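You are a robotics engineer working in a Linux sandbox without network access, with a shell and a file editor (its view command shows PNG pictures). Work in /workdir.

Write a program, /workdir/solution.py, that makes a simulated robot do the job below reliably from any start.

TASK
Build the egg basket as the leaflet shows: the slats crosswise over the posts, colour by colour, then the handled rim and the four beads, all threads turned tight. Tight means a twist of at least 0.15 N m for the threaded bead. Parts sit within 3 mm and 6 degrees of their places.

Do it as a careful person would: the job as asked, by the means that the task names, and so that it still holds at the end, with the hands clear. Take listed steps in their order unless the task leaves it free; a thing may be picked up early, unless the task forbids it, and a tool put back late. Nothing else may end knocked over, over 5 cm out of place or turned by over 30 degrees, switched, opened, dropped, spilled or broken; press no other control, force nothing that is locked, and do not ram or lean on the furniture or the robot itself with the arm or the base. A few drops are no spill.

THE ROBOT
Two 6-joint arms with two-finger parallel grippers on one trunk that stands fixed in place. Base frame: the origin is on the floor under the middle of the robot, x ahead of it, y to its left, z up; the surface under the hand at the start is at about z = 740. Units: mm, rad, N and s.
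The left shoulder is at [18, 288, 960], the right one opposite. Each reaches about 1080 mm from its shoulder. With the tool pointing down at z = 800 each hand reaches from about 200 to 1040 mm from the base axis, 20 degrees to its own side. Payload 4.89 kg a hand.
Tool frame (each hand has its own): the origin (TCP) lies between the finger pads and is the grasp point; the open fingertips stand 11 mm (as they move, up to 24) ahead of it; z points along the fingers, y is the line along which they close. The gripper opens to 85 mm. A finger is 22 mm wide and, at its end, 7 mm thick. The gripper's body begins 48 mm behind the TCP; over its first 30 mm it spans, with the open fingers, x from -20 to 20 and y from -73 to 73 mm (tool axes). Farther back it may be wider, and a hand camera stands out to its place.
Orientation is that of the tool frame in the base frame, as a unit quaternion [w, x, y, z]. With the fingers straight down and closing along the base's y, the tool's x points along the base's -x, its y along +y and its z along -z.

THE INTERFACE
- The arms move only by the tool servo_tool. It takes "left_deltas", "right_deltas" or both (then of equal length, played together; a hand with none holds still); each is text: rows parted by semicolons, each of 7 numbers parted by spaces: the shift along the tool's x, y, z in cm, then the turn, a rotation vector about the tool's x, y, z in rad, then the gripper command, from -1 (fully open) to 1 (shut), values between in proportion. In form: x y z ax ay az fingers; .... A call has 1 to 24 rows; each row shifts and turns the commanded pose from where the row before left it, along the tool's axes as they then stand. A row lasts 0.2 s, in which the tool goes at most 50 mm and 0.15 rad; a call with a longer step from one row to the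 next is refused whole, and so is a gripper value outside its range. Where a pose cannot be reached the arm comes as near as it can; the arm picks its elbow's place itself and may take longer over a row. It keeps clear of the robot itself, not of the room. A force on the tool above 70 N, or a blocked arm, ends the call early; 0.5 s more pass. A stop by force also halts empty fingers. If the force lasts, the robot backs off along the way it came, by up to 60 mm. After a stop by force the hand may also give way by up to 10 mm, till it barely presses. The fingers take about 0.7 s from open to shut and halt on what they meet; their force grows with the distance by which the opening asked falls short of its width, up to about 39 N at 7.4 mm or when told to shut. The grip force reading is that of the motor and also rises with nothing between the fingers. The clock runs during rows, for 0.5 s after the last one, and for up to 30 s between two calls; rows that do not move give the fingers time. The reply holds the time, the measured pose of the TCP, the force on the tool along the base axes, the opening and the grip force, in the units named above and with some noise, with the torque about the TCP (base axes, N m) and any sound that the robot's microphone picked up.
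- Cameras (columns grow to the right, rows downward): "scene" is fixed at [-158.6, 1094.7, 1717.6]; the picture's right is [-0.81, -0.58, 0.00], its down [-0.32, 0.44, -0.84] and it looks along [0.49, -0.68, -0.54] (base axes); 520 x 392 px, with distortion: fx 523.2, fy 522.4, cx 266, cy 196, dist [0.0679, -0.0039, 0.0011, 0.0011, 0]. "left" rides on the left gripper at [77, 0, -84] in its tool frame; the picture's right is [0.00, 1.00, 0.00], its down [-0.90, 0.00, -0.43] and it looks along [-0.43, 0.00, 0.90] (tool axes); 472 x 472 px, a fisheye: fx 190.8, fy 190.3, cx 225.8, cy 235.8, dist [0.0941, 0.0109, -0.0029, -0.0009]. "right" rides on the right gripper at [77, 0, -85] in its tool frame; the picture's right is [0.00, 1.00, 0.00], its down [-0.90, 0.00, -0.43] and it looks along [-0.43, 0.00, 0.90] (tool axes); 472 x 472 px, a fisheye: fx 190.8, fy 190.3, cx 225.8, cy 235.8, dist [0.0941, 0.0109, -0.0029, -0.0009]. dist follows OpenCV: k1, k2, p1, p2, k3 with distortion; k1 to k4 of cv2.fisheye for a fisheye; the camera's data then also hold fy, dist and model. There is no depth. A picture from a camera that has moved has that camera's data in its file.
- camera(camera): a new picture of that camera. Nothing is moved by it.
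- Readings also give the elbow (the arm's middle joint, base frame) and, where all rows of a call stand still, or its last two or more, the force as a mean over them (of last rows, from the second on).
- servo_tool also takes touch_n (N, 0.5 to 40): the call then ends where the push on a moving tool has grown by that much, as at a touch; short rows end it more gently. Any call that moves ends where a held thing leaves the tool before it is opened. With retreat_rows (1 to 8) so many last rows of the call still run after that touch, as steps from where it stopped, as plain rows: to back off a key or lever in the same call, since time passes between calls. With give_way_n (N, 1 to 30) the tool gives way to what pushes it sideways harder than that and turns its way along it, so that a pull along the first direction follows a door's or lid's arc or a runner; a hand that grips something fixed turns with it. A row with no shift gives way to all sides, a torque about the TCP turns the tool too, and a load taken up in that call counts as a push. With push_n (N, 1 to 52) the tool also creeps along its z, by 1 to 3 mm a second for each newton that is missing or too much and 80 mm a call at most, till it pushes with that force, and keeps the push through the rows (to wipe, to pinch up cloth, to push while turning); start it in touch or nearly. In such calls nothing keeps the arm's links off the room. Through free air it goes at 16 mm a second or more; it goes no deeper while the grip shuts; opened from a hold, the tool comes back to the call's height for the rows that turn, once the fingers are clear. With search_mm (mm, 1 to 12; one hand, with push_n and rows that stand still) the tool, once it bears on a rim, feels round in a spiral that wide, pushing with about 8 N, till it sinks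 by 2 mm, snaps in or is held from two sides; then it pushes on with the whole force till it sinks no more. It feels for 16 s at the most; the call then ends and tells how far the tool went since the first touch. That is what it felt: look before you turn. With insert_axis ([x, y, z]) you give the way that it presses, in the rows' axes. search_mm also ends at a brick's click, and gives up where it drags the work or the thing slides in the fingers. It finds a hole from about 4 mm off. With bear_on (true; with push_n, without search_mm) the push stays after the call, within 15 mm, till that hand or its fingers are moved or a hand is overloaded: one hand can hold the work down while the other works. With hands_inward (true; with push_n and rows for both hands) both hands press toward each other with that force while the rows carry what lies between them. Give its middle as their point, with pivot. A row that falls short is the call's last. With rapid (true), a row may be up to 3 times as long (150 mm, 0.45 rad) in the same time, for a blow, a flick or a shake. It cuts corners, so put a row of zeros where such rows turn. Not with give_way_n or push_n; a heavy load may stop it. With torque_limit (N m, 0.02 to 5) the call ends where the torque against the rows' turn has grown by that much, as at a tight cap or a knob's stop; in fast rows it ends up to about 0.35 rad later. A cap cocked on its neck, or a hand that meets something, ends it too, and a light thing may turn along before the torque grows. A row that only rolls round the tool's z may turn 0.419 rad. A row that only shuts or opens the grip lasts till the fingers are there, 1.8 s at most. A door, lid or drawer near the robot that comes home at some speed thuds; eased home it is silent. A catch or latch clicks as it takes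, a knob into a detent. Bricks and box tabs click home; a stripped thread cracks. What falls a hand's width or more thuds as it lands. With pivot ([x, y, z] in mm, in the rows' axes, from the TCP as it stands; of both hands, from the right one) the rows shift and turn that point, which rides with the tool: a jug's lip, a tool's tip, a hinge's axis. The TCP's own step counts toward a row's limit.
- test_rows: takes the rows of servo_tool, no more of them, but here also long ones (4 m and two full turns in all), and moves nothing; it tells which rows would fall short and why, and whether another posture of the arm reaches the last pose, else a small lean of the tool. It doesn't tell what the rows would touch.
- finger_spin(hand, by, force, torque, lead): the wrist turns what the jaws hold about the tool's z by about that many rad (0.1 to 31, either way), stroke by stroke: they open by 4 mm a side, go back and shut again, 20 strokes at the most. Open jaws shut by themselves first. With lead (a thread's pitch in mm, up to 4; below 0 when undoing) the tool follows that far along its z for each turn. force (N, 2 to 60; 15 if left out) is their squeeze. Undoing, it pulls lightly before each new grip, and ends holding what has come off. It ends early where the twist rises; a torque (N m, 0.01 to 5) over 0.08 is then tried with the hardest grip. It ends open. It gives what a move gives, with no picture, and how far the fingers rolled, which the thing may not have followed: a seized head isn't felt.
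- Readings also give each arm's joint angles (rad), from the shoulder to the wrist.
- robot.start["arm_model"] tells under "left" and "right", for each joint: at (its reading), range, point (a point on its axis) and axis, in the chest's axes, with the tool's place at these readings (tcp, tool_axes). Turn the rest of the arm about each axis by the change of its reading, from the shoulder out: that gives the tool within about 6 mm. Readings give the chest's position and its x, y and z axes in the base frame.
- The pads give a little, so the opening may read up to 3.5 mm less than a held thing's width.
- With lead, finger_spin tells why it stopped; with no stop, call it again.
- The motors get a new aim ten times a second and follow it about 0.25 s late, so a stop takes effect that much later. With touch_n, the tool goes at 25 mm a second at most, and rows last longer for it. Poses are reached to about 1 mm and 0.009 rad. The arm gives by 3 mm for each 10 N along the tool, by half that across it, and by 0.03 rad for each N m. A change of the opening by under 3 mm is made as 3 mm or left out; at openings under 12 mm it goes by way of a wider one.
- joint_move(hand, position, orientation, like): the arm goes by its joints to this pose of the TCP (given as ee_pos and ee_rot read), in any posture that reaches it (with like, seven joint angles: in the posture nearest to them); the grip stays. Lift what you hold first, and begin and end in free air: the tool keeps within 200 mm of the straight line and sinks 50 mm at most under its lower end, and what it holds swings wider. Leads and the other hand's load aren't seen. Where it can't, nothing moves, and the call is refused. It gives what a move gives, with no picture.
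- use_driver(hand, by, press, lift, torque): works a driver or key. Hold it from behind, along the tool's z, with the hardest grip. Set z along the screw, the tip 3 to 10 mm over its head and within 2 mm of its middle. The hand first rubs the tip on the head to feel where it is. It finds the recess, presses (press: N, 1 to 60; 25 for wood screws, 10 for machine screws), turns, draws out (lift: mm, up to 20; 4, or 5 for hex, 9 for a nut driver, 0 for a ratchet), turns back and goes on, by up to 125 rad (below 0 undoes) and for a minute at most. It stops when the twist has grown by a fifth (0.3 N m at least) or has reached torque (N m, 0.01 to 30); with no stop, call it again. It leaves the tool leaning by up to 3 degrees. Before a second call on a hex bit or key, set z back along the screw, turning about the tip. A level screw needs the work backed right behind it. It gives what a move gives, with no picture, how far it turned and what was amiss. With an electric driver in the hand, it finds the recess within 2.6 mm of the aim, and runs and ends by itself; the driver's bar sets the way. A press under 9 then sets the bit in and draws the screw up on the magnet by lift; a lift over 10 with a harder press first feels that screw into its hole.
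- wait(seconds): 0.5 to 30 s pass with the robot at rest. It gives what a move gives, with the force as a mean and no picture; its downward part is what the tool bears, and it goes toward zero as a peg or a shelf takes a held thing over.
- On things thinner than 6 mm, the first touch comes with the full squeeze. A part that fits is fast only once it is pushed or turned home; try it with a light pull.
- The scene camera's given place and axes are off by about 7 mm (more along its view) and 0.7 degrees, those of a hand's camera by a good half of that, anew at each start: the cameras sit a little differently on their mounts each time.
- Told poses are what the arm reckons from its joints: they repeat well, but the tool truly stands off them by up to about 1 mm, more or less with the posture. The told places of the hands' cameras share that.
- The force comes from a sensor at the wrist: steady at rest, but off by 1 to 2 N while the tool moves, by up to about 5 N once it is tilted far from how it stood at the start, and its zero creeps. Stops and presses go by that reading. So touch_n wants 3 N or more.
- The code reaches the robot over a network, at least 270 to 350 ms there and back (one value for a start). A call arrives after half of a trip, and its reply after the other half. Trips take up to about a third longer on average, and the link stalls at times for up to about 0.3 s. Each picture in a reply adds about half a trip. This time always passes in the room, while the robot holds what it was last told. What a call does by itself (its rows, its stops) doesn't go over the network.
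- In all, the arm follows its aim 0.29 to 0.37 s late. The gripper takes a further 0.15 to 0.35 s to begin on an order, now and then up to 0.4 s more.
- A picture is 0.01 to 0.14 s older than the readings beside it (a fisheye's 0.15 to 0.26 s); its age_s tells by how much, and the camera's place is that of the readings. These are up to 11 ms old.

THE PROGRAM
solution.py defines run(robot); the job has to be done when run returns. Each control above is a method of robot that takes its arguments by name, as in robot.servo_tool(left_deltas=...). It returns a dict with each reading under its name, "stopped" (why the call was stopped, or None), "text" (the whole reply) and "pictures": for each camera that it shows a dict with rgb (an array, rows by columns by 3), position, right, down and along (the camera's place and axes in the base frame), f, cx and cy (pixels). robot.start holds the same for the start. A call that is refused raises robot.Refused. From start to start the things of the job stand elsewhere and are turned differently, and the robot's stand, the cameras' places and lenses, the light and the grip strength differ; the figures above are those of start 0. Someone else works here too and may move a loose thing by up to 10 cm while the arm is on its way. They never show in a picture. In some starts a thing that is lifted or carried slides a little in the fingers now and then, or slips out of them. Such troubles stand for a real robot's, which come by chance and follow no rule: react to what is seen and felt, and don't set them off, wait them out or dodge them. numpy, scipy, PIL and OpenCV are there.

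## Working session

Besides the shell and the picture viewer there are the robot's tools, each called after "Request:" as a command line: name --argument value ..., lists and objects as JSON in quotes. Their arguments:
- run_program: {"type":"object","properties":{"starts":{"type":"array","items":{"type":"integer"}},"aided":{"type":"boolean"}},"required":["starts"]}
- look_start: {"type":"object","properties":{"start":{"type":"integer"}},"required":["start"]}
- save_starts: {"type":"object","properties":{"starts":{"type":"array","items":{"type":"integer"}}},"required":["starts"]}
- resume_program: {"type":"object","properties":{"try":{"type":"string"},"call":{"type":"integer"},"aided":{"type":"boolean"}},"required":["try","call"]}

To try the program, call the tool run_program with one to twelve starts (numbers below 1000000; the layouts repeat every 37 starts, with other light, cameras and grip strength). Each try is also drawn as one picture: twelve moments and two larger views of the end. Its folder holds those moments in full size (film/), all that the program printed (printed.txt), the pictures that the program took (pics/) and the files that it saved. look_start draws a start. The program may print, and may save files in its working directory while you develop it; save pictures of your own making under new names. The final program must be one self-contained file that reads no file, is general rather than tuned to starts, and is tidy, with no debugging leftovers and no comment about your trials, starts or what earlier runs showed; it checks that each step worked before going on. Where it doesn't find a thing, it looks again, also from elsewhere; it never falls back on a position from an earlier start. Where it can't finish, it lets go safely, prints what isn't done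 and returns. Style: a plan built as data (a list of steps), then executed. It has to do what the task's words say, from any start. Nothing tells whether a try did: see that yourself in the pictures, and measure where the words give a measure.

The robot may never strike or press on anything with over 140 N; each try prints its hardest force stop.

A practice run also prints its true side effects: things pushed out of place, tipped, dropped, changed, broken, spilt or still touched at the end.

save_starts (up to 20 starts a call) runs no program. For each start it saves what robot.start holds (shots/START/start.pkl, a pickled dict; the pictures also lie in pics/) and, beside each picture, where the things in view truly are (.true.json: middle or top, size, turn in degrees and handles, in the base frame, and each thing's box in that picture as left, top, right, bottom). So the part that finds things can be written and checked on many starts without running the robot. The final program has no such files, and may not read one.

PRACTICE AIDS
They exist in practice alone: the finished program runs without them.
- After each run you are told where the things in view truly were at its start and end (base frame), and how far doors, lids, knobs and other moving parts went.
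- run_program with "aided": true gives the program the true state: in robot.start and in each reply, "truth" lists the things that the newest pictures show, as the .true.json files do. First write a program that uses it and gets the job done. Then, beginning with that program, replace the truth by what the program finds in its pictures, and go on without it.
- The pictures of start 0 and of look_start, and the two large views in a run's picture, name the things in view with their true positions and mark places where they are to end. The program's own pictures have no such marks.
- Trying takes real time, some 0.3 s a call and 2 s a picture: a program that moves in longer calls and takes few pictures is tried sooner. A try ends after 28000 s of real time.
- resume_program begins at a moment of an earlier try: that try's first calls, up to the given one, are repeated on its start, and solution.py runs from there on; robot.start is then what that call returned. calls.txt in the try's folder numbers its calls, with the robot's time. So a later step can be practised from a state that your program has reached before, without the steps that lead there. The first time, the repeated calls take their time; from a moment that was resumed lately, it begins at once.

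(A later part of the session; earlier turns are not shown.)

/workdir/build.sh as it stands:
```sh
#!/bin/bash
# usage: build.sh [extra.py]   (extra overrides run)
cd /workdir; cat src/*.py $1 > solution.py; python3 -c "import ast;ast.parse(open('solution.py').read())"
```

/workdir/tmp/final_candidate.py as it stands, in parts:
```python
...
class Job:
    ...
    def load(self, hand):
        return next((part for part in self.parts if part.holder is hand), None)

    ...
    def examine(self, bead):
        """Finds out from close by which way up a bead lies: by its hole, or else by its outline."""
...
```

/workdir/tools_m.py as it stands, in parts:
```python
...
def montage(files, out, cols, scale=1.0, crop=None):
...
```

Request:
run_program --starts '[24,25,26,27,28,29,30,31,32,33,34,35]'

```text
start 24: the program ran to its end; ended at 1090 s after 393 calls; force stops 0; side effects: none; picture: runs/024_start24/film.png
truly, at the start (base frame, mm): basket floor board middle [718.0, 65.0, 771.0], turned 159.0 degrees; basket slat middle [470.0, 129.0, 746.0], turned 66.0 degrees; basket slat middle [643.0, -323.0, 746.0], turned -125.0 degrees; basket slat middle [563.0, -105.0, 746.0], turned -26.0 degrees; basket slat middle [545.0, 198.0, 746.0], turned -102.0 degrees; basket slat middle [706.0, 252.0, 746.0], turned -135.0 degrees; basket slat middle [590.0, -169.0, 746.0], turned 2.0 degrees; handled basket rim middle [916.0, 189.0, 789.0], turned 6.0 degrees; threaded bead middle [791.0, -58.0, 752.0], turned -29.0 degrees; threaded bead middle [740.0, -162.0, 752.0], turned -44.0 degrees; threaded bead middle [739.0, -241.0, 752.0], turned 101.0 degrees; threaded bead middle [825.0, -171.0, 752.0], turned -175.0 degrees; basket leaflet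 middle [973.0, -130.0, 873.0], turned -91.0 degrees
truly, at the end (base frame, mm): basket floor board middle [632.0, 28.0, 771.0], turned 177.0 degrees; basket slat middle [631.0, -24.0, 755.0], turned -3.0 degrees; basket slat middle [635.0, 80.0, 755.0], turned 178.0 degrees; basket slat middle [581.0, 30.0, 767.0], turned 87.0 degrees; basket slat middle [684.0, 27.0, 767.0], turned 87.0 degrees; basket slat middle [635.0, 80.0, 779.0], turned 177.0 degrees; basket slat middle [631.0, -23.0, 779.0], turned -3.0 degrees; handled basket rim middle [632.0, 29.0, 834.0], turned -3.0 degrees; threaded bead middle [687.0, 78.0, 805.0], turned -102.0 degrees; threaded bead middle [578.0, -21.0, 805.0], turned -11.0 degrees; threaded bead middle [583.0, 83.0, 805.0], turned 46.0 degrees; threaded bead middle [682.0, -26.0, 805.0], turned -104.0 degrees
The basket is built and all four beads are tight.

start 25: the program ran to its end; ended at 1010 s after 389 calls; force stops 0; side effects: none; picture: runs/024_start25/film.png
truly, at the start (base frame, mm): basket floor board middle [706.0, -60.0, 771.0], turned -74.0 degrees; basket slat middle [539.0, -25.0, 746.0], turned -52.0 degrees; basket slat middle [739.0, -343.0, 746.0], turned -111.0 degrees; basket slat middle [684.0, -178.0, 746.0], turned 2.0 degrees; basket slat middle [690.0, 242.0, 746.0], turned -51.0 degrees; basket slat middle [608.0, 64.0, 746.0], turned -5.0 degrees; basket slat middle [622.0, -240.0, 746.0], turned -19.0 degrees; handled basket rim middle [932.0, 152.0, 789.0], turned -99.0 degrees; threaded bead middle [856.0, -99.0, 752.0], turned 155.0 degrees; threaded bead middle [751.0, -233.0, 752.0], turned 107.0 degrees; threaded bead middle [830.0, -184.0, 752.0], turned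 -9.0 degrees; threaded bead middle [888.0, -167.0, 752.0], turned 92.0 degrees
truly, at the end (base frame, mm): basket floor board middle [689.0, -61.0, 771.0], turned -2.0 degrees; basket slat middle [687.0, -113.0, 755.0], turned -2.0 degrees; basket slat middle [692.0, -9.0, 755.0], turned 177.0 degrees; basket slat middle [636.0, -58.0, 767.0], turned 88.0 degrees; basket slat middle [740.0, -63.0, 767.0], turned -92.0 degrees; basket slat middle [686.0, -113.0, 779.0], turned -2.0 degrees; basket slat middle [691.0, -9.0, 779.0], turned -2.0 degrees; handled basket rim middle [688.0, -61.0, 834.0], turned 178.0 degrees; threaded bead middle [635.0, -111.0, 805.0], turned -175.0 degrees; threaded bead middle [639.0, -7.0, 805.0], turned 51.0 degrees; threaded bead middle [739.0, -115.0, 805.0], turned 60.0 degrees; threaded bead middle [743.0, -11.0, 805.0], turned -17.0 degrees; pincushion middle [713.0, 590.0, 758.0], turned 90.0 degrees
The basket is built and all four beads are tight.

start 26: the program ran to its end; ended at 1018 s after 388 calls; force stops 0; side effects: none; picture: runs/024_start26/film.png
truly, at the start (base frame, mm): basket floor board middle [677.0, 12.0, 771.0], turned 143.0 degrees; basket slat middle [612.0, 139.0, 746.0], turned 0.0 degrees; basket slat middle [613.0, -255.0, 746.0], turned 2.0 degrees; basket slat middle [489.0, -57.0, 746.0], turned 3.0 degrees; basket slat middle [661.0, 342.0, 746.0], turned -43.0 degrees; basket slat middle [588.0, 222.0, 746.0], turned -154.0 degrees; basket slat middle [569.0, -174.0, 746.0], turned 34.0 degrees; handled basket rim middle [798.0, 191.0, 789.0], turned -89.0 degrees; threaded bead middle [691.0, -153.0, 752.0], turned -29.0 degrees; threaded bead middle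 [769.0, -158.0, 752.0], turned 86.0 degrees; threaded bead middle [858.0, -117.0, 752.0], turned 6.0 degrees; threaded bead middle [805.0, -85.0, 752.0], turned -118.0 degrees
truly, at the end (base frame, mm): basket floor board middle [661.0, -1.0, 771.0], turned 177.0 degrees; basket slat middle [658.0, -53.0, 755.0], turned -3.0 degrees; basket slat middle [664.0, 50.0, 755.0], turned -3.0 degrees; basket slat middle [713.0, -5.0, 767.0], turned 87.0 degrees; basket slat middle [609.0, 1.0, 767.0], turned -93.0 degrees; basket slat middle [664.0, 50.0, 779.0], turned 177.0 degrees; basket slat middle [658.0, -53.0, 779.0], turned -3.0 degrees; handled basket rim middle [661.0, -2.0, 834.0], turned -3.0 degrees; threaded bead middle [711.0, -56.0, 805.0], turned 38.0 degrees; threaded bead middle [612.0, 53.0, 805.0], turned 18.0 degrees; threaded bead middle [716.0, 48.0, 805.0], turned -107.0 degrees; threaded bead middle [607.0, -51.0, 805.0], turned -92.0 degrees
The basket is built and all four beads are tight.

start 27: the program ran to its end; ended at 1191 s after 437 calls; force stops 0; side effects: none; picture: runs/024_start27/film.png
truly, at the start (base frame, mm): basket floor board middle [645.0, 5.0, 771.0], turned 17.0 degrees; basket slat middle [632.0, 135.0, 746.0], turned -7.0 degrees; basket slat middle [640.0, -230.0, 746.0], turned 174.0 degrees; basket slat middle [596.0, -124.0, 746.0], turned 13.0 degrees; basket slat middle [642.0, 295.0, 746.0], turned -149.0 degrees; basket slat middle [621.0, 195.0, 746.0], turned -12.0 degrees; basket slat middle [645.0, -187.0, 746.0], turned -2.0 degrees; handled basket rim middle [821.0, 212.0, 789.0], turned -86.0 degrees; threaded bead middle [857.0, 19.0, 752.0], turned 51.0 degrees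; threaded bead middle [869.0, -58.0, 752.0], turned 116.0 degrees; threaded bead middle [770.0, -197.0, 752.0], turned -126.0 degrees; threaded bead middle [799.0, -34.0, 752.0], turned -98.0 degrees
truly, at the end (base frame, mm): basket floor board middle [580.0, 11.0, 771.0], turned -1.0 degrees; basket slat middle [581.0, 63.0, 755.0], turned -1.0 degrees; basket slat middle [579.0, -40.0, 755.0], turned 179.0 degrees; basket slat middle [631.0, 10.0, 767.0], turned 89.0 degrees; basket slat middle [527.0, 12.0, 767.0], turned 89.0 degrees; basket slat middle [581.0, 63.0, 779.0], turned -1.0 degrees; basket slat middle [578.0, -41.0, 779.0], turned -1.0 degrees; handled basket rim middle [580.0, 11.0, 834.0], turned -1.0 degrees; threaded bead middle [633.0, 62.0, 805.0], turned -26.0 degrees; threaded bead middle [527.0, -40.0, 805.0], turned 179.0 degrees; threaded bead middle [631.0, -42.0, 805.0], turned -47.0 degrees; threaded bead middle [529.0, 64.0, 805.0], turned -132.0 degrees
start the near right bead: the right arm did not get through: the pose was not reached
start the near right bead: the right arm did not get through: the pose was not reached
The basket is built and all four beads are tight.

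start 28: the program ran to its end; ended at 1232 s after 485 calls; force stops 0; side effects: none; picture: runs/024_start28/film.png
truly, at the start (base frame, mm): basket floor board middle [657.0, 25.0, 771.0], turned 122.0 degrees; basket slat middle [660.0, 163.0, 746.0], turned 0.0 degrees; basket slat middle [699.0, -245.0, 746.0], turned -154.0 degrees; basket slat middle [529.0, -117.0, 746.0], turned -18.0 degrees; basket slat middle [609.0, 300.0, 746.0], turned 126.0 degrees; basket slat middle [653.0, 200.0, 746.0], turned -1.0 degrees; basket slat middle [671.0, -142.0, 746.0], turned 38.0 degrees; handled basket rim middle [818.0, 202.0, 789.0], turned -89.0 degrees; threaded bead middle [829.0, -60.0, 752.0], turned 62.0 degrees; threaded bead middle [789.0, -118.0, 752.0], turned 113.0 degrees; threaded bead middle [730.0, -331.0, 752.0], turned 172.0 degrees; threaded bead middle [841.0, -166.0, 752.0], turned 75.0 degrees
truly, at the end (base frame, mm): basket floor board middle [584.0, 15.0, 771.0], turned 178.0 degrees; basket slat middle [582.0, -38.0, 755.0], turned -2.0 degrees; basket slat middle [587.0, 66.0, 755.0], turned 178.0 degrees; basket slat middle [636.0, 12.0, 767.0], turned 87.0 degrees; basket slat middle [532.0, 17.0, 767.0], turned 88.0 degrees; basket slat middle [586.0, 66.0, 779.0], turned -3.0 degrees; basket slat middle [582.0, -38.0, 779.0], turned -3.0 degrees; handled basket rim middle [584.0, 14.0, 834.0], turned -3.0 degrees; threaded bead middle [530.0, -35.0, 805.0], turned 60.0 degrees; threaded bead middle [638.0, 64.0, 805.0], turned 7.0 degrees; threaded bead middle [534.0, 69.0, 805.0], turned 105.0 degrees; threaded bead middle [634.0, -40.0, 805.0], turned 153.0 degrees
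The basket is built and all four beads are tight.

start 29: the program ran to its end; ended at 1049 s after 400 calls; force stops 0; side effects: none; picture: runs/024_start29/film.png
truly, at the start (base frame, mm): basket floor board middle [750.0, 0.0, 771.0], turned -89.0 degrees; basket slat middle [727.0, 105.0, 746.0], turned -7.0 degrees; basket slat middle [729.0, -279.0, 746.0], turned -1.0 degrees; basket slat middle [743.0, -93.0, 746.0], turned 0.0 degrees; basket slat middle [752.0, 308.0, 746.0], turned -151.0 degrees; basket slat middle [576.0, 79.0, 746.0], turned 169.0 degrees; basket slat middle [690.0, -211.0, 746.0], turned 28.0 degrees; handled basket rim middle [892.0, 185.0, 789.0], turned -89.0 degrees; threaded bead middle [879.0, 65.0, 752.0], turned 178.0 degrees; threaded bead middle [822.0, -180.0, 752.0], turned 91.0 degrees; threaded bead middle [803.0, -235.0, 752.0], turned 57.0 degrees; threaded bead middle [894.0, -15.0, 752.0], turned -78.0 degrees
truly, at the end (base frame, mm): basket floor board middle [568.0, -43.0, 771.0], turned -2.0 degrees; basket slat middle [566.0, -95.0, 755.0], turned -2.0 degrees; basket slat middle [571.0, 9.0, 755.0], turned -2.0 degrees; basket slat middle [620.0, -45.0, 767.0], turned 88.0 degrees; basket slat middle [516.0, -41.0, 767.0], turned 88.0 degrees; basket slat middle [566.0, -95.0, 779.0], turned 178.0 degrees; basket slat middle [570.0, 9.0, 779.0], turned -2.0 degrees; handled basket rim middle [568.0, -44.0, 834.0], turned -2.0 degrees; threaded bead middle [622.0, 7.0, 805.0], turned 67.0 degrees; threaded bead middle [618.0, -97.0, 805.0], turned 161.0 degrees; threaded bead middle [518.0, 11.0, 805.0], turned -4.0 degrees; threaded bead middle [514.0, -93.0, 805.0],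 turned -80.0 degrees; pincushion middle [763.0, 640.0, 758.0], turned 90.0 degrees
The basket is built and all four beads are tight.

start 30: the program ran to its end; ended at 1091 s after 389 calls; force stops 0; side effects: none; picture: runs/024_start30/film.png
truly, at the start (base frame, mm): basket floor board middle [750.0, 15.0, 771.0], turned 106.0 degrees; basket slat middle [761.0, 148.0, 746.0], turned 4.0 degrees; basket slat middle [578.0, -228.0, 746.0], turned 137.0 degrees; basket slat middle [680.0, -123.0, 746.0], turned 14.0 degrees; basket slat middle [711.0, 350.0, 746.0], turned 63.0 degrees; basket slat middle [606.0, 161.0, 746.0], turned 147.0 degrees; basket slat middle [756.0, -206.0, 746.0], turned -6.0 degrees; handled basket rim middle [919.0, 183.0, 789.0], turned -87.0 degrees; threaded bead middle [787.0, -145.0, 752.0], turned -107.0 degrees; threaded bead middle [920.0, -103.0, 752.0], turned 62.0 degrees; threaded bead middle [930.0, -212.0, 752.0], turned 1.0 degrees; threaded bead middle [868.0, -189.0, 752.0], turned -53.0 degrees
truly, at the end (base frame, mm): basket floor board middle [587.0, 5.0, 771.0], turned 175.0 degrees; basket slat middle [591.0, 57.0, 755.0], turned -5.0 degrees; basket slat middle [582.0, -46.0, 755.0], turned 175.0 degrees; basket slat middle [638.0, 1.0, 767.0], turned 85.0 degrees; basket slat middle [535.0, 10.0, 767.0], turned -95.0 degrees; basket slat middle [591.0, 57.0, 779.0], turned 175.0 degrees; basket slat middle [582.0, -46.0, 779.0], turned -5.0 degrees; handled basket rim middle [587.0, 5.0, 834.0], turned -5.0 degrees; threaded bead middle [635.0, -51.0, 805.0], turned -37.0 degrees; threaded bead middle [531.0, -42.0, 805.0], turned 57.0 degrees; threaded bead middle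 [643.0, 53.0, 805.0], turned -114.0 degrees; threaded bead middle [540.0, 61.0, 805.0], turned -116.0 degrees
The basket is built and all four beads are tight.

start 31: the program ran to its end; ended at 1107 s after 411 calls; force stops 0; side effects: none; picture: runs/024_start31/film.png
truly, at the start (base frame, mm): basket floor board middle [749.0, 22.0, 771.0], turned 168.0 degrees; basket slat middle [711.0, 145.0, 746.0], turned -3.0 degrees; basket slat middle [722.0, -293.0, 746.0], turned 33.0 degrees; basket slat middle [673.0, -118.0, 746.0], turned 12.0 degrees; basket slat middle [608.0, 310.0, 746.0], turned -68.0 degrees; basket slat middle [769.0, 232.0, 746.0], turned -14.0 degrees; basket slat middle [698.0, -209.0, 746.0], turned 1.0 degrees; handled basket rim middle [924.0, 219.0, 789.0], turned -91.0 degrees; threaded bead middle [826.0, -162.0, 752.0], turned 177.0 degrees; threaded bead middle [871.0, -81.0, 752.0], turned 54.0 degrees; threaded bead middle [876.0, -156.0, 752.0], turned 75.0 degrees; threaded bead middle [931.0, -216.0, 752.0], turned -140.0 degrees
truly, at the end (base frame, mm): basket floor board middle [583.0, -3.0, 771.0], turned 178.0 degrees; basket slat middle [581.0, -55.0, 755.0], turned -2.0 degrees; basket slat middle [585.0, 49.0, 755.0], turned -2.0 degrees; basket slat middle [635.0, -5.0, 767.0], turned 89.0 degrees; basket slat middle [531.0, -2.0, 767.0], turned -92.0 degrees; basket slat middle [585.0, 49.0, 779.0], turned -2.0 degrees; basket slat middle [581.0, -55.0, 779.0], turned -2.0 degrees; handled basket rim middle [583.0, -4.0, 834.0], turned -2.0 degrees; threaded bead middle [533.0, 51.0, 805.0], turned 118.0 degrees; threaded bead middle [529.0, -53.0, 805.0], turned 80.0 degrees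; threaded bead middle [633.0, -57.0, 805.0], turned 147.0 degrees; threaded bead middle [637.0, 47.0, 805.0], turned 114.0 degrees; pincushion middle [763.0, 640.0, 758.0], turned 90.0 degrees
lay the second green slat: the green slat is not where it was
The basket is built and all four beads are tight.

start 32: the program ran to its end; ended at 1088 s after 417 calls; force stops 0; side effects: none; picture: runs/024_start32/film.png
truly, at the start (base frame, mm): basket floor board middle [824.0, -14.0, 771.0], turned -165.0 degrees; basket slat middle [595.0, -39.0, 746.0], turned 9.0 degrees; basket slat middle [516.0, -165.0, 746.0], turned 21.0 degrees; basket slat middle [700.0, -177.0, 746.0], turned -14.0 degrees; basket slat middle [518.0, 207.0, 746.0], turned 155.0 degrees; basket slat middle [734.0, 152.0, 746.0], turned -75.0 degrees; basket slat middle [720.0, -256.0, 746.0], turned 3.0 degrees; handled basket rim middle [933.0, 178.0, 789.0], turned -29.0 degrees; threaded bead middle [799.0, -133.0, 752.0], turned -2.0 degrees; threaded bead middle [697.0, -54.0, 752.0], turned 128.0 degrees; threaded bead middle [846.0, -234.0, 752.0], turned 37.0 degrees; threaded bead middle [860.0, -132.0, 752.0], turned 77.0 degrees
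truly, at the end (base frame, mm): basket floor board middle [559.0, 76.0, 771.0], turned 178.0 degrees; basket slat middle [557.0, 24.0, 755.0], turned -3.0 degrees; basket slat middle [562.0, 128.0, 755.0], turned -2.0 degrees; basket slat middle [611.0, 74.0, 767.0], turned 88.0 degrees; basket slat middle [507.0, 78.0, 767.0], turned 87.0 degrees; basket slat middle [561.0, 128.0, 779.0], turned -2.0 degrees; basket slat middle [557.0, 24.0, 779.0], turned -2.0 degrees; handled basket rim middle [559.0, 75.0, 834.0], turned -2.0 degrees; threaded bead middle [505.0, 26.0, 805.0], turned 27.0 degrees; threaded bead middle [509.0, 130.0, 805.0], turned 95.0 degrees; threaded bead middle [609.0, 21.0, 805.0], turned 110.0 degrees; threaded bead middle [613.0, 125.0, 805.0], turned -35.0 degrees
The basket is built and all four beads are tight.

start 33: the program ran to its end; ended at 1036 s after 383 calls; force stops 0; side effects: none; picture: runs/024_start33/film.png
truly, at the start (base frame, mm): basket floor board middle [623.0, -7.0, 771.0], turned 178.0 degrees; basket slat middle [783.0, -20.0, 746.0], turned 12.0 degrees; basket slat middle [555.0, -347.0, 746.0], turned 36.0 degrees; basket slat middle [621.0, -151.0, 746.0], turned 135.0 degrees; basket slat middle [680.0, 253.0, 746.0], turned 142.0 degrees; basket slat middle [576.0, 111.0, 746.0], turned 22.0 degrees; basket slat middle [698.0, -267.0, 746.0], turned -26.0 degrees; handled basket rim middle [858.0, 134.0, 789.0], turned -95.0 degrees; threaded bead middle [813.0, -109.0, 752.0], turned 34.0 degrees; threaded bead middle [782.0, -169.0, 752.0], turned 81.0 degrees; threaded bead middle [851.0, -338.0, 752.0], turned 114.0 degrees; threaded bead middle [887.0, -152.0, 752.0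], turned 30.0 degrees
truly, at the end (base frame, mm): basket floor board middle [619.0, -2.0, 771.0], turned 177.0 degrees; basket slat middle [616.0, -54.0, 755.0], turned -4.0 degrees; basket slat middle [622.0, 50.0, 755.0], turned -3.0 degrees; basket slat middle [670.0, -6.0, 767.0], turned -93.0 degrees; basket slat middle [566.0, 1.0, 767.0], turned 86.0 degrees; basket slat middle [615.0, -54.0, 779.0], turned -4.0 degrees; basket slat middle [622.0, 50.0, 779.0], turned -4.0 degrees; handled basket rim middle [618.0, -2.0, 834.0], turned -4.0 degrees; threaded bead middle [564.0, -51.0, 805.0], turned 60.0 degrees; threaded bead middle [668.0, -57.0, 805.0], turned 151.0 degrees; threaded bead middle [570.0, 53.0, 805.0], turned 51.0 degrees; threaded bead middle [674.0, 47.0, 805.0], turned -82.0 degrees
lay the second yellow slat: the yellow slat is not where it was
The basket is built and all four beads are tight.

start 34: the program ran to its end; ended at 1032 s after 418 calls; force stops 0; side effects: none; picture: runs/024_start34/film.png
truly, at the start (base frame, mm): basket floor board middle [652.0, 7.0, 771.0], turned -64.0 degrees; basket slat middle [582.0, 144.0, 746.0], turned -3.0 degrees; basket slat middle [616.0, -261.0, 746.0], turned 28.0 degrees; basket slat middle [769.0, -116.0, 746.0], turned 0.0 degrees; basket slat middle [661.0, 321.0, 746.0], turned -172.0 degrees; basket slat middle [590.0, 184.0, 746.0], turned -2.0 degrees; basket slat middle [607.0, -118.0, 746.0], turned 7.0 degrees; handled basket rim middle [869.0, 219.0, 789.0], turned -104.0 degrees; threaded bead middle [829.0, 64.0, 752.0], turned -49.0 degrees; threaded bead middle [731.0, -245.0, 752.0], turned -3.0 degrees; threaded bead middle [877.0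, -145.0, 752.0], turned 96.0 degrees; threaded bead middle [863.0, -63.0, 752.0], turned -142.0 degrees
truly, at the end (base frame, mm): basket floor board middle [571.0, -5.0, 771.0], turned -2.0 degrees; basket slat middle [569.0, -57.0, 755.0], turned -2.0 degrees; basket slat middle [574.0, 47.0, 755.0], turned -3.0 degrees; basket slat middle [623.0, -7.0, 767.0], turned 88.0 degrees; basket slat middle [520.0, -3.0, 767.0], turned 87.0 degrees; basket slat middle [574.0, 47.0, 779.0], turned -2.0 degrees; basket slat middle [569.0, -56.0, 779.0], turned -3.0 degrees; handled basket rim middle [572.0, -5.0, 834.0], turned 177.0 degrees; threaded bead middle [522.0, 49.0, 805.0], turned -85.0 degrees; threaded bead middle [621.0, -59.0, 805.0], turned 64.0 degrees; threaded bead middle [626.0, 45.0, 805.0], turned -11.0 degrees; threaded bead middle [517.0, -54.0, 805.0], turned -146.0 degrees
The basket is built and all four beads are tight.

start 35: the program ran to its end; ended at 1313 s after 526 calls; force stops 0; side effects: none; picture: runs/024_start35/film.png
truly, at the start (base frame, mm): basket floor board middle [763.0, -30.0, 771.0], turned -124.0 degrees; basket slat middle [801.0, 107.0, 746.0], turned 5.0 degrees; basket slat middle [656.0, -297.0, 746.0], turned -173.0 degrees; basket slat middle [821.0, -182.0, 746.0], turned -6.0 degrees; basket slat middle [751.0, 249.0, 746.0], turned -152.0 degrees; basket slat middle [772.0, 153.0, 746.0], turned -1.0 degrees; basket slat middle [895.0, -249.0, 746.0], turned 2.0 degrees; handled basket rim middle [957.0, 169.0, 789.0], turned -81.0 degrees; threaded bead middle [909.0, -121.0, 752.0], turned -156.0 degrees; threaded bead middle [930.0, -174.0, 752.0], turned 97.0 degrees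; threaded bead middle [971.0, -343.0, 752.0], turned 48.0 degrees; threaded bead middle [984.0, -114.0, 752.0], turned 180.0 degrees
truly, at the end (base frame, mm): basket floor board middle [588.0, -4.0, 771.0], turned 177.0 degrees; basket slat middle [590.0, 48.0, 755.0], turned -3.0 degrees; basket slat middle [585.0, -56.0, 755.0], turned 177.0 degrees; basket slat middle [639.0, -7.0, 767.0], turned 87.0 degrees; basket slat middle [536.0, -2.0, 767.0], turned 87.0 degrees; basket slat middle [590.0, 48.0, 779.0], turned -3.0 degrees; basket slat middle [585.0, -56.0, 779.0], turned -3.0 degrees; handled basket rim middle [587.0, -4.0, 834.0], turned -3.0 degrees; threaded bead middle [642.0, 45.0, 805.0], turned 100.0 degrees; threaded bead middle [637.0, -59.0, 805.0], turned 169.0 degrees; threaded bead middle [538.0, 51.0, 805.0], turned -20.0 degrees; threaded bead middle [533.0, -53.0, 805.0], turned 172.0 degrees
lay the first green slat: the green slat is not where it was
lay the first green slat: the right arm did not get through: stopped in row 7 (right hand): the held thing left the tool; the commanded pose is now the measured one
lay the first green slat: the green slat slipped out of the fingers
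put on the handled rim: the left arm did not get through: stopped in row 7 (left hand): the held thing left the tool; the commanded pose is now the measured one
put on the handled rim: the left arm did not get through: stopped in row 6 (left hand): the held thing left the tool; the commanded pose is now the measured one
The basket is built and all four beads are tight.
```

```bash
cd /workdir; ls runs/024_start27 runs/024_start27/film; cat runs/024_start27/printed.txt | cut -c1-300; ls runs/024_start27/pics | tr '\n' ' ' | sed 's/[0-9]*_[a-z]*.json //g' | cut -c1-1800; cat tools_m.py
```

```text
runs/024_start27:
calls.txt
film
film.png
pics
printed.txt
solution.py

runs/024_start27/film:
00_0s.png
01_50s.png
02_87s.png
03_139s.png
04_200s.png
05_281s.png
06_394s.png
07_550s.png
08_769s.png
09_899s.png
10_1063s.png
11_1191s.png
start the near right bead: the right arm did not get through: the pose was not reached
start the near right bead: the right arm did not get through: the pose was not reached
The basket is built and all four beads are tight.
000_left.png 000_right.png 000_scene.png 003_left.png 006_left.png 008_left.png 012_right.png 015_right.png 017_right.png 027_left.png 030_left.png 032_left.png 035_left.png 038_left.png 042_right.png 045_right.png 047_right.png 050_right.png 053_right.png 057_left.png 060_left.png 070_left.png 073_left.png 075_left.png 083_left.png 085_left.png 092_left.png 096_right.png 098_right.png 106_right.png 108_right.png 115_right.png 119_left.png 121_left.png 128_left.png 130_left.png 137_left.png 141_right.png 143_right.png 150_right.png 152_right.png 159_right.png 162_left.png 165_left.png 171_left.png 174_left.png 180_left.png 184_right.png 186_right.png 193_right.png 195_right.png 201_right.png 205_left.png 207_left.png 213_left.png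 217_left.png 223_left.png 228_right.png 232_left.png 234_left.png 241_left.png 243_left.png 251_left.png 255_right.png 260_right.png 263_right.png 265_right.png 272_right.png 274_right.png 281_right.png 286_left.png 289_left.png 291_left.png 297_left.png 299_left.png 307_left.png 311_right.png 316_right.png 320_right.png 323_right.png 338_left.png 340_left.png 342_left.png 346_right.png 348_right.png 350_right.png 353_right.png 357_right.png 362_right.png 365_right.png 367_right.png 373_right.png 376_right.png 383_right.png 387_left.png 391_right.png 432_left.png 437_right.png 480_left.png 482_left.png 485_right.png 488_right.png 
import cv2, numpy as np, sys
def montage(files, out, cols, scale=1.0, crop=None):
    ims=[]
    for f in files:
        im=cv2.imread(f) if isinstance(f,str) else f
        if crop: im=im[crop[1]:crop[3],crop[0]:crop[2]]
        im=cv2.resize(im,None,fx=scale,fy=scale,interpolation=cv2.INTER_CUBIC)
        ims.append(im)
    h=max(i.shape[0] for i in ims); w=max(i.shape[1] for i in ims)
    rows=(len(ims)+cols-1)//cols
    M=np.zeros((rows*h,cols*w,3),np.uint8)
    for k,i in enumerate(ims):
        M[k//cols*h:k//cols*h+i.shape[0],k%cols*w:k%cols*w+i.shape[1]]=i
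    cv2.imwrite(out,M)
```

View /workdir/runs/024_start27/film.png

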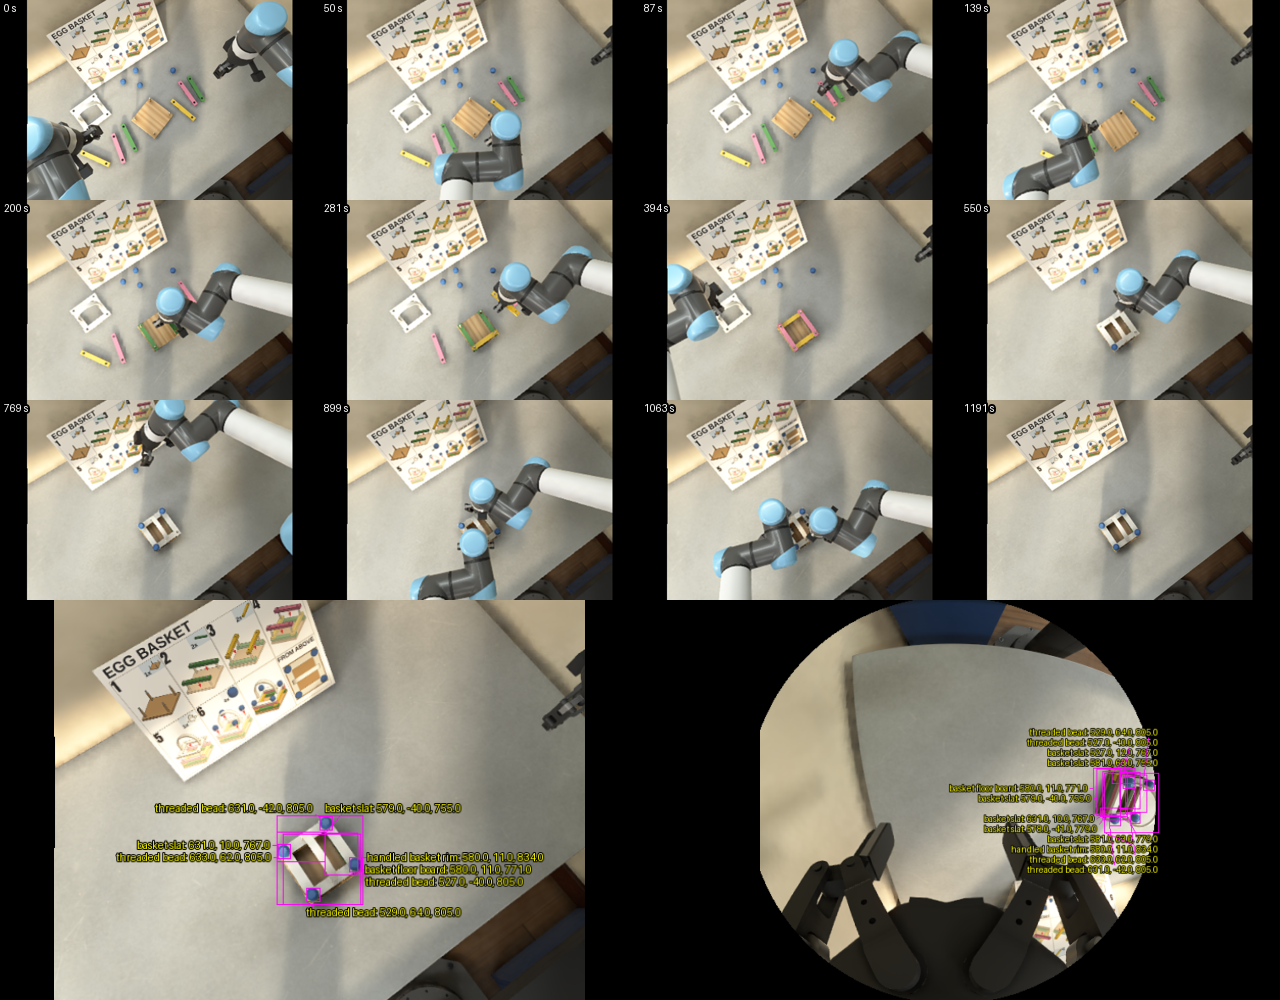

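```bash
cd /workdir && python3 - <<'E'
import json,glob,numpy as np
for n in (307,311,316,320,323,338,340,342,346,348,350,353,357,362,365,367,373,376,383):
    f=glob.glob(f'runs/024_start27/pics/{n}_*.json')[0]; d=json.load(open(f))
    print(f[-14:],np.round(d['position']),np.round(d['along'],2),np.round(d['right'],2),{k:v for k,v in d.items() if k in('t','time')})
from tools_m import montage
montage([f'runs/024_start27/pics/{n}_right.png' for n in (311,353,357,362,365,367)],'tmp/m.png',3,.8)
E
sed -n 228,310p runs/024_start27/calls.txt | awk '{printf "%s:%s%s ",$1,$2,substr($4,1,1)}'
```

```text
/307_left.json [ 645.  146. 1005.] [-0.05 -0.43 -0.9 ] [ 0.99 -0.12 -0.  ] {}
311_right.json [ 792. -103.  873.] [ 0.45  0.26 -0.85] [-0.5   0.86 -0.  ] {}
316_right.json [792. -13. 872.] [ 0.46 -0.26 -0.85] [0.5  0.87 0.  ] {}
320_right.json [ 809. -163.  842.] [ 0.38  0.65 -0.66] [-0.87  0.5  -0.01] {}
323_right.json [ 809.   14. 1031.] [ 0.33 -0.38 -0.86] [-0.76 -0.65 -0.  ] {}
/338_left.json [ 459.  280. 1084.] [ 0.4   0.17 -0.9 ] [-0.39  0.92 -0.  ] {}
/340_left.json [ 592.  349. 1102.] [ 0.72  0.3  -0.62] [-0.39  0.92 -0.  ] {}
/342_left.json [ 553.   69. 1102.] [ 0.72  0.3  -0.62] [-0.39  0.92 -0.  ] {}
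346_right.json [ 459. -280. 1085.] [ 0.39 -0.17 -0.9 ] [ 0.38  0.92 -0.  ] {}
348_right.json [ 593. -349. 1102.] [ 0.71 -0.3  -0.63] [ 0.38  0.92 -0.  ] {}
350_right.json [ 552.  -69. 1102.] [ 0.72 -0.3  -0.63] [ 0.39  0.92 -0.  ] {}
353_right.json [ 808. -163.  841.] [ 0.37  0.65 -0.67] [-0.87  0.5  -0.  ] {}
357_right.json [ 808. -162.  841.] [ 0.37  0.65 -0.67] [-0.87  0.5  -0.  ] {}
362_right.json [ 808. -163.  841.] [ 0.37  0.65 -0.67] [-0.87  0.5  -0.  ] {}
365_right.json [ 802.  -20. 1006.] [ 0.37 -0.22 -0.9 ] [ 0.5   0.87 -0.  ] {}
367_right.json [802. -18. 890.] [ 0.37 -0.22 -0.9 ] [ 0.5   0.87 -0.  ] {}
373_right.json [ 495. -145.  930.] [ 0.2   0.39 -0.9 ] [-0.89  0.45 -0.  ] {}
376_right.json [ 494. -110.  924.] [ 0.2   0.39 -0.9 ] [-0.89  0.45 -0.  ] {}
383_right.json [ 470.  -91. 1006.] [ 0.33  0.28 -0.9 ] [-0.65  0.76 -0.  ] {}
228:550.4s 229:552.2s 230:552.5c 231:556.1s 232:556.5c 233:558.3s 234:560.8s 235:563.0s 236:564.8s 237:567.2s 238:568.8s 239:569.2c 240:573.6s 241:578.2s 242:584.8s 243:585.2c 244:588.4s 245:590.2s 246:590.6c 247:597.0s 248:597.4c 249:600.4s 250:602.6s 251:604.6s 252:608.3s 253:610.1s 254:610.5c 255:614.1s 256:614.4c 257:616.2s 258:618.4s 259:620.6s 260:622.2s 261:624.9s 262:626.5s 263:626.9c 264:631.2s 265:635.6s 266:642.2s 267:642.6c 268:645.9s 269:649.1s 270:655.8s 271:656.1c 272:659.6s 273:663.8s 274:670.7s 275:671.0c 276:674.9s 277:680.1s 278:680.5c 279:688.3s 280:691.0s 281:692.7s 282:694.3s 283:697.3s 284:699.8s 285:701.4s 286:703.1s 287:704.9s 288:706.7s 289:712.5s 290:713.7s 291:716.3s 292:716.6c 293:719.4s 294:719.8c 295:723.1s 296:723.5c 297:727.1s 298:729.8s 299:730.2c 300:733.0s 301:733.3c 302:736.7s 303:737.0c 304:746.1s 305:753.0s 306:753.3c 307:756.5s 308:758.3s 309:765.1s 310:765.4c 
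```

View /workdir/tmp/m.png

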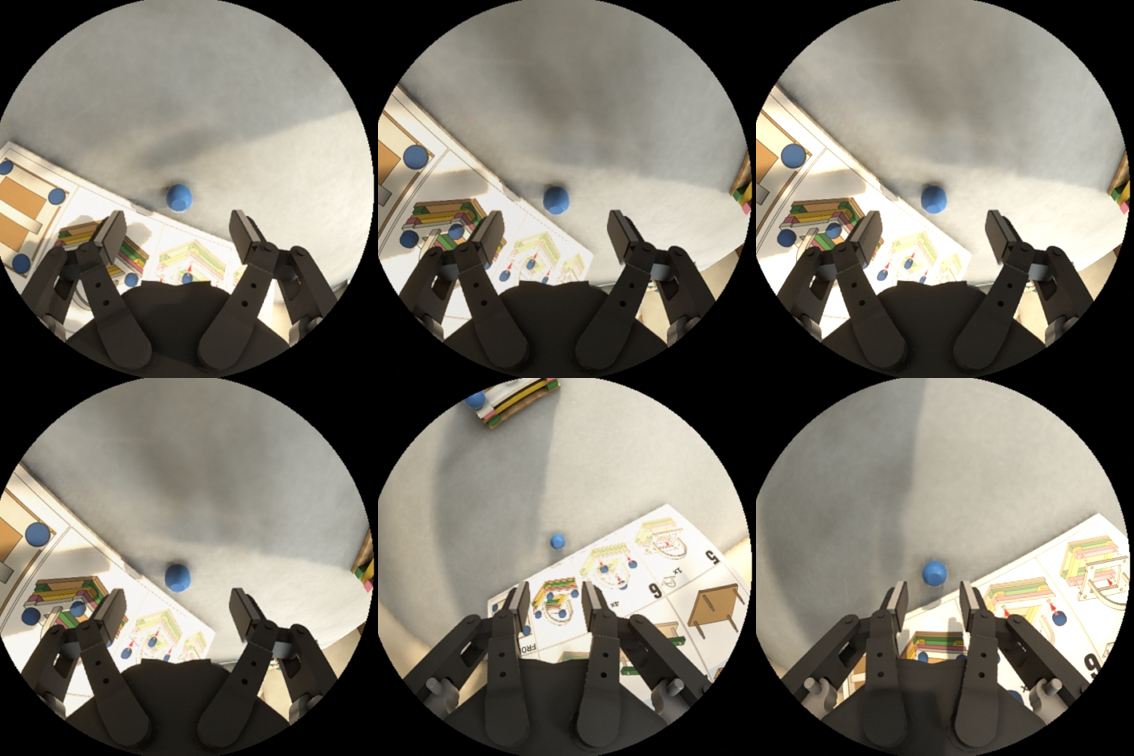

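```bash
cd /workdir && ./build.sh x_spy.py
```

```text
(no output)
```

Request:
run_program --starts '[27,28,35]' --aided true

```text
start 27: the program ran to its end; ended at 1112 s after 410 calls; force stops 0; side effects: none; picture: runs/025_start27/film.png
truly, at the start (base frame, mm): basket floor board middle [645.0, 5.0, 771.0], turned 17.0 degrees; basket slat middle [632.0, 135.0, 746.0], turned -7.0 degrees; basket slat middle [640.0, -230.0, 746.0], turned 174.0 degrees; basket slat middle [596.0, -124.0, 746.0], turned 13.0 degrees; basket slat middle [642.0, 295.0, 746.0], turned -149.0 degrees; basket slat middle [621.0, 195.0, 746.0], turned -12.0 degrees; basket slat middle [645.0, -187.0, 746.0], turned -2.0 degrees; handled basket rim middle [821.0, 212.0, 789.0], turned -86.0 degrees; threaded bead middle [857.0, 19.0, 752.0], turned 51.0 degrees; threaded bead middle [869.0, -58.0, 752.0], turned 116.0 degrees; threaded bead middle [770.0, -197.0, 752.0], turned -126.0 degrees; threaded bead middle [799.0, -34.0, 752.0], turned -98.0 degrees
truly, at the end (base frame, mm): basket floor board middle [588.0, 14.0, 771.0], turned -2.0 degrees; basket slat middle [590.0, 66.0, 755.0], turned -2.0 degrees; basket slat middle [586.0, -38.0, 755.0], turned 177.0 degrees; basket slat middle [639.0, 11.0, 767.0], turned 88.0 degrees; basket slat middle [535.0, 16.0, 767.0], turned 88.0 degrees; basket slat middle [590.0, 66.0, 779.0], turned -2.0 degrees; basket slat middle [585.0, -38.0, 779.0], turned -2.0 degrees; handled basket rim middle [587.0, 14.0, 834.0], turned -2.0 degrees; threaded bead middle [641.0, 64.0, 805.0], turned -29.0 degrees; threaded bead middle [534.0, -36.0, 805.0], turned 116.0 degrees; threaded bead middle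 [638.0, -40.0, 805.0], turned -51.0 degrees; threaded bead middle [537.0, 68.0, 805.0], turned -132.0 degrees
The basket is built and all four beads are tight.

start 28: the program ran to its end; ended at 1382 s after 541 calls; force stops 0; side effects: none; picture: runs/025_start28/film.png
truly, at the start (base frame, mm): basket floor board middle [657.0, 25.0, 771.0], turned 122.0 degrees; basket slat middle [660.0, 163.0, 746.0], turned 0.0 degrees; basket slat middle [699.0, -245.0, 746.0], turned -154.0 degrees; basket slat middle [529.0, -117.0, 746.0], turned -18.0 degrees; basket slat middle [609.0, 300.0, 746.0], turned 126.0 degrees; basket slat middle [653.0, 200.0, 746.0], turned -1.0 degrees; basket slat middle [671.0, -142.0, 746.0], turned 38.0 degrees; handled basket rim middle [818.0, 202.0, 789.0], turned -89.0 degrees; threaded bead middle [829.0, -60.0, 752.0], turned 62.0 degrees; threaded bead middle [789.0, -118.0, 752.0], turned 113.0 degrees; threaded bead middle [730.0, -331.0, 752.0], turned 172.0 degrees; threaded bead middle [841.0, -166.0, 752.0], turned 75.0 degrees
truly, at the end (base frame, mm): basket floor board middle [585.0, 11.0, 771.0], turned 179.0 degrees; basket slat middle [584.0, -41.0, 755.0], turned -1.0 degrees; basket slat middle [586.0, 63.0, 755.0], turned 179.0 degrees; basket slat middle [637.0, 10.0, 767.0], turned 89.0 degrees; basket slat middle [533.0, 12.0, 767.0], turned 89.0 degrees; basket slat middle [586.0, 62.0, 779.0], turned -1.0 degrees; basket slat middle [584.0, -41.0, 779.0], turned -1.0 degrees; handled basket rim middle [585.0, 10.0, 834.0], turned -1.0 degrees; threaded bead middle [532.0, -40.0, 805.0], turned 58.0 degrees; threaded bead middle [638.0, 62.0, 805.0], turned 0.0 degrees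; threaded bead middle [534.0, 64.0, 805.0], turned 104.0 degrees; threaded bead middle [636.0, -42.0, 805.0], turned 142.0 degrees
lay the first green slat: the green slat is not where it was
lay the second green slat: the green slat slipped out of the fingers
The basket is built and all four beads are tight.

start 35: the program ran to its end; ended at 1099 s after 428 calls; force stops 0; side effects: none; picture: runs/025_start35/film.png
truly, at the start (base frame, mm): basket floor board middle [763.0, -30.0, 771.0], turned -124.0 degrees; basket slat middle [801.0, 107.0, 746.0], turned 5.0 degrees; basket slat middle [656.0, -297.0, 746.0], turned -173.0 degrees; basket slat middle [821.0, -182.0, 746.0], turned -6.0 degrees; basket slat middle [751.0, 249.0, 746.0], turned -152.0 degrees; basket slat middle [772.0, 153.0, 746.0], turned -1.0 degrees; basket slat middle [895.0, -249.0, 746.0], turned 2.0 degrees; handled basket rim middle [957.0, 169.0, 789.0], turned -81.0 degrees; threaded bead middle [909.0, -121.0, 752.0], turned -156.0 degrees; threaded bead middle [930.0, -174.0, 752.0], turned 97.0 degrees; threaded bead middle [971.0, -343.0, 752.0], turned 48.0 degrees; threaded bead middle [984.0, -114.0, 752.0], turned 180.0 degrees
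truly, at the end (base frame, mm): basket floor board middle [586.0, -1.0, 771.0], turned 177.0 degrees; basket slat middle [583.0, -53.0, 755.0], turned -3.0 degrees; basket slat middle [590.0, 51.0, 755.0], turned 177.0 degrees; basket slat middle [638.0, -4.0, 767.0], turned 87.0 degrees; basket slat middle [535.0, 2.0, 767.0], turned 87.0 degrees; basket slat middle [589.0, 51.0, 779.0], turned -4.0 degrees; basket slat middle [583.0, -53.0, 779.0], turned -3.0 degrees; handled basket rim middle [586.0, -1.0, 834.0], turned -3.0 degrees; threaded bead middle [641.0, 48.0, 805.0], turned 93.0 degrees; threaded bead middle [635.0, -56.0, 805.0], turned 168.0 degrees; threaded bead middle [537.0, 53.0, 805.0], turned -19.0 degrees; threaded bead middle [532.0, -51.0, 805.0], turned 179.0 degrees
put on the handled rim: the left arm did not get through: stopped in row 6 (left hand): the held thing left the tool; the commanded pose is now the measured one
The basket is built and all four beads are tight.
```

```bash
cd /workdir && cat > solution.py <<'E'
def run(robot):
    print("\n".join(l for l in robot.start["text"].split("\n") if not l.startswith(("left", "chest"))))
E
sed -n 272,292p runs/024_start27/calls.txt
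```

```text
272 659.6 s servo_tool
273 663.8 s servo_tool
274 670.7 s servo_tool
275 671.0 s camera
276 674.9 s servo_tool
277 680.1 s servo_tool
278 680.5 s camera
279 688.3 s servo_tool
280 691.0 s servo_tool
281 692.7 s servo_tool
282 694.3 s servo_tool
283 697.3 s servo_tool
284 699.8 s servo_tool
285 701.4 s servo_tool
286 703.1 s servo_tool
287 704.9 s servo_tool
288 706.7 s servo_tool
289 712.5 s servo_tool
290 713.7 s servo_tool
291 716.3 s servo_tool
292 716.6 s camera
```

Request:
resume_program --try "024_start27" --call 279

```text
start 27: the program ran to its end; ended at 688 s after 0 calls; force stops 0; side effects: basket rim is still touched; picture: runs/026_start27/film.png
truly, at the start (base frame, mm): basket floor board middle [645.0, 5.0, 771.0], turned 17.0 degrees; basket slat middle [632.0, 135.0, 746.0], turned -7.0 degrees; basket slat middle [640.0, -230.0, 746.0], turned 174.0 degrees; basket slat middle [596.0, -124.0, 746.0], turned 13.0 degrees; basket slat middle [642.0, 295.0, 746.0], turned -149.0 degrees; basket slat middle [621.0, 195.0, 746.0], turned -12.0 degrees; basket slat middle [645.0, -187.0, 746.0], turned -2.0 degrees; handled basket rim middle [821.0, 212.0, 789.0], turned -86.0 degrees; threaded bead middle [857.0, 19.0, 752.0], turned 51.0 degrees; threaded bead middle [869.0, -58.0, 752.0], turned 116.0 degrees; threaded bead middle [770.0, -197.0, 752.0], turned -126.0 degrees; threaded bead middle [799.0, -34.0, 752.0], turned -98.0 degrees
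truly, at the end (base frame, mm): basket floor board middle [586.0, 12.0, 771.0], turned 0.0 degrees; basket slat middle [586.0, 65.0, 755.0], turned 0.0 degrees; basket slat middle [587.0, -39.0, 755.0], turned -180.0 degrees; basket slat middle [638.0, 13.0, 767.0], turned 90.0 degrees; basket slat middle [534.0, 13.0, 767.0], turned 90.0 degrees; basket slat middle [586.0, 64.0, 779.0], turned 0.0 degrees; basket slat middle [586.0, -39.0, 779.0], turned 1.0 degrees; handled basket rim middle [587.0, 12.0, 834.0], turned 0.0 degrees; threaded bead middle [638.0, 65.0, 810.0], turned -17.0 degrees; threaded bead middle [869.0, -58.0, 752.0], turned 116.0 degrees; threaded bead middle [639.0, -39.0, 810.0], turned -45.0 degrees; threaded bead middle [534.0, 64.0, 810.0], turned -126.0 degrees; basket leaflet middle [1001.0, -54.0, 873.0], turned -90.0 degrees; pincushion middle [663.0, 640.0, 758.0], turned 90.0 degrees
t: 688.3
right_ee_pos: [838.3, -19.8, 794.0]
right_ee_rot: [0.182, 0.809, -0.354, 0.432]
right_wrist_force: [-1.3, 0.3, 1.2]
right_mean force: [-1.35, 0.37, 0.91]
right_torque: [0.07, 0.05, 0.14]
right_grip_width: 44.4
right_gripper_force: 0.1
right_joint angles: [0.545, 1.229, 0.0, 0.887, 2.419, 2.513, -1.927]
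right_elbow: [398.9, -206.0, 1102.2]
right joints allow a turn about the tool's z of: [4.887, -1.047]
the right forearm leant on something, up to 48 N
hardest press of base, trunk or arm so far: 48 N
```

```bash
cd /workdir && cp tmp/final_candidate.py solution.py; grep -l -E "leant|hardest press" runs/*/diag.txt; grep -h -E "leant|hardest press" runs/*/diag.txt | cut -c1-150 | sort | uniq -c | sort -rn | head; python3 - <<'E'
import pickle,numpy as np
from scipy.spatial.transform import Rotation as R
s=pickle.load(open('runs/025_start27/start.pkl','rb'))
m=s['arm_model']['right']
for k,v in m.items(): print(k,np.round(v,3).tolist())
def fk(q):
    T=np.eye(4); out=[]
    for a,p,ax,qq in zip(m['at'],m['point'],m['axis'],q):
        p=np.array(p,float); out.append((T[:3,:3]@p+T[:3,3]+s['chest position'],T[:3,:3]@ax))
        A=np.eye(4); A[:3,:3]=R.from_rotvec(np.array(ax,float)*(qq-a)).as_matrix(); A[:3,3]=p-A[:3,:3]@p; T=T@A
    return out,T[:3,:3]@m['tcp']+T[:3,3]+s['chest position']
o,t=fk([0.545, 1.229, 0.0, 0.887, 2.419, 2.513, -1.927])
for p,a in o: print(p.round(),a.round(2))
print(t)
E
grep -c "examine.*lean [1-9]" runs/01[89]*/diag.txt runs/02[2-5]*/diag.txt | grep -v ":0"; cat runs/01[89]*/diag.txt runs/02[2-5]*/diag.txt | grep -c examine
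```

```text
at [-0.007, 0.138, 0.0, 1.781, 1.919, 1.571, -0.007]
range [[-2.967, 2.967], [-1.658, 1.955], [0.0, 0.0], [0.035, 2.862], [-1.152, 4.765], [-2.967, 2.967], [-3.054, 3.054]]
point [[60.0, -420.0, 0.0], [61.0, -282.0, 0.0], [61.0, -282.0, 0.0], [118.5, -413.4, 421.0], [487.0, -416.0, 287.3], [487.9, -289.0, 287.3], [587.9, -289.8, 187.3]]
axis [[0.0, 0.0, 1.0], [0.007, 1.0, 0.0], [0.0, 0.0, 0.0], [0.007, 1.0, 0.0], [-0.007, -1.0, 0.0], [-1.0, 0.007, -0.0], [0.0, -0.001, -1.0]]
197Traceback (most recent call last):
  File "<stdin>", line 5, in <module>
    return _wrapfunc(a, 'round', decimals=decimals, out=out)
    return _wrapit(obj, method, *args, **kwds)
    result = getattr(arr, method)(*args, **kwds)
numpy._core._exceptions._UFuncOutputCastingError: Cannot cast ufunc 'multiply' output from dtype('float64') to dtype('bool') with casting rule 'same_kind'
```

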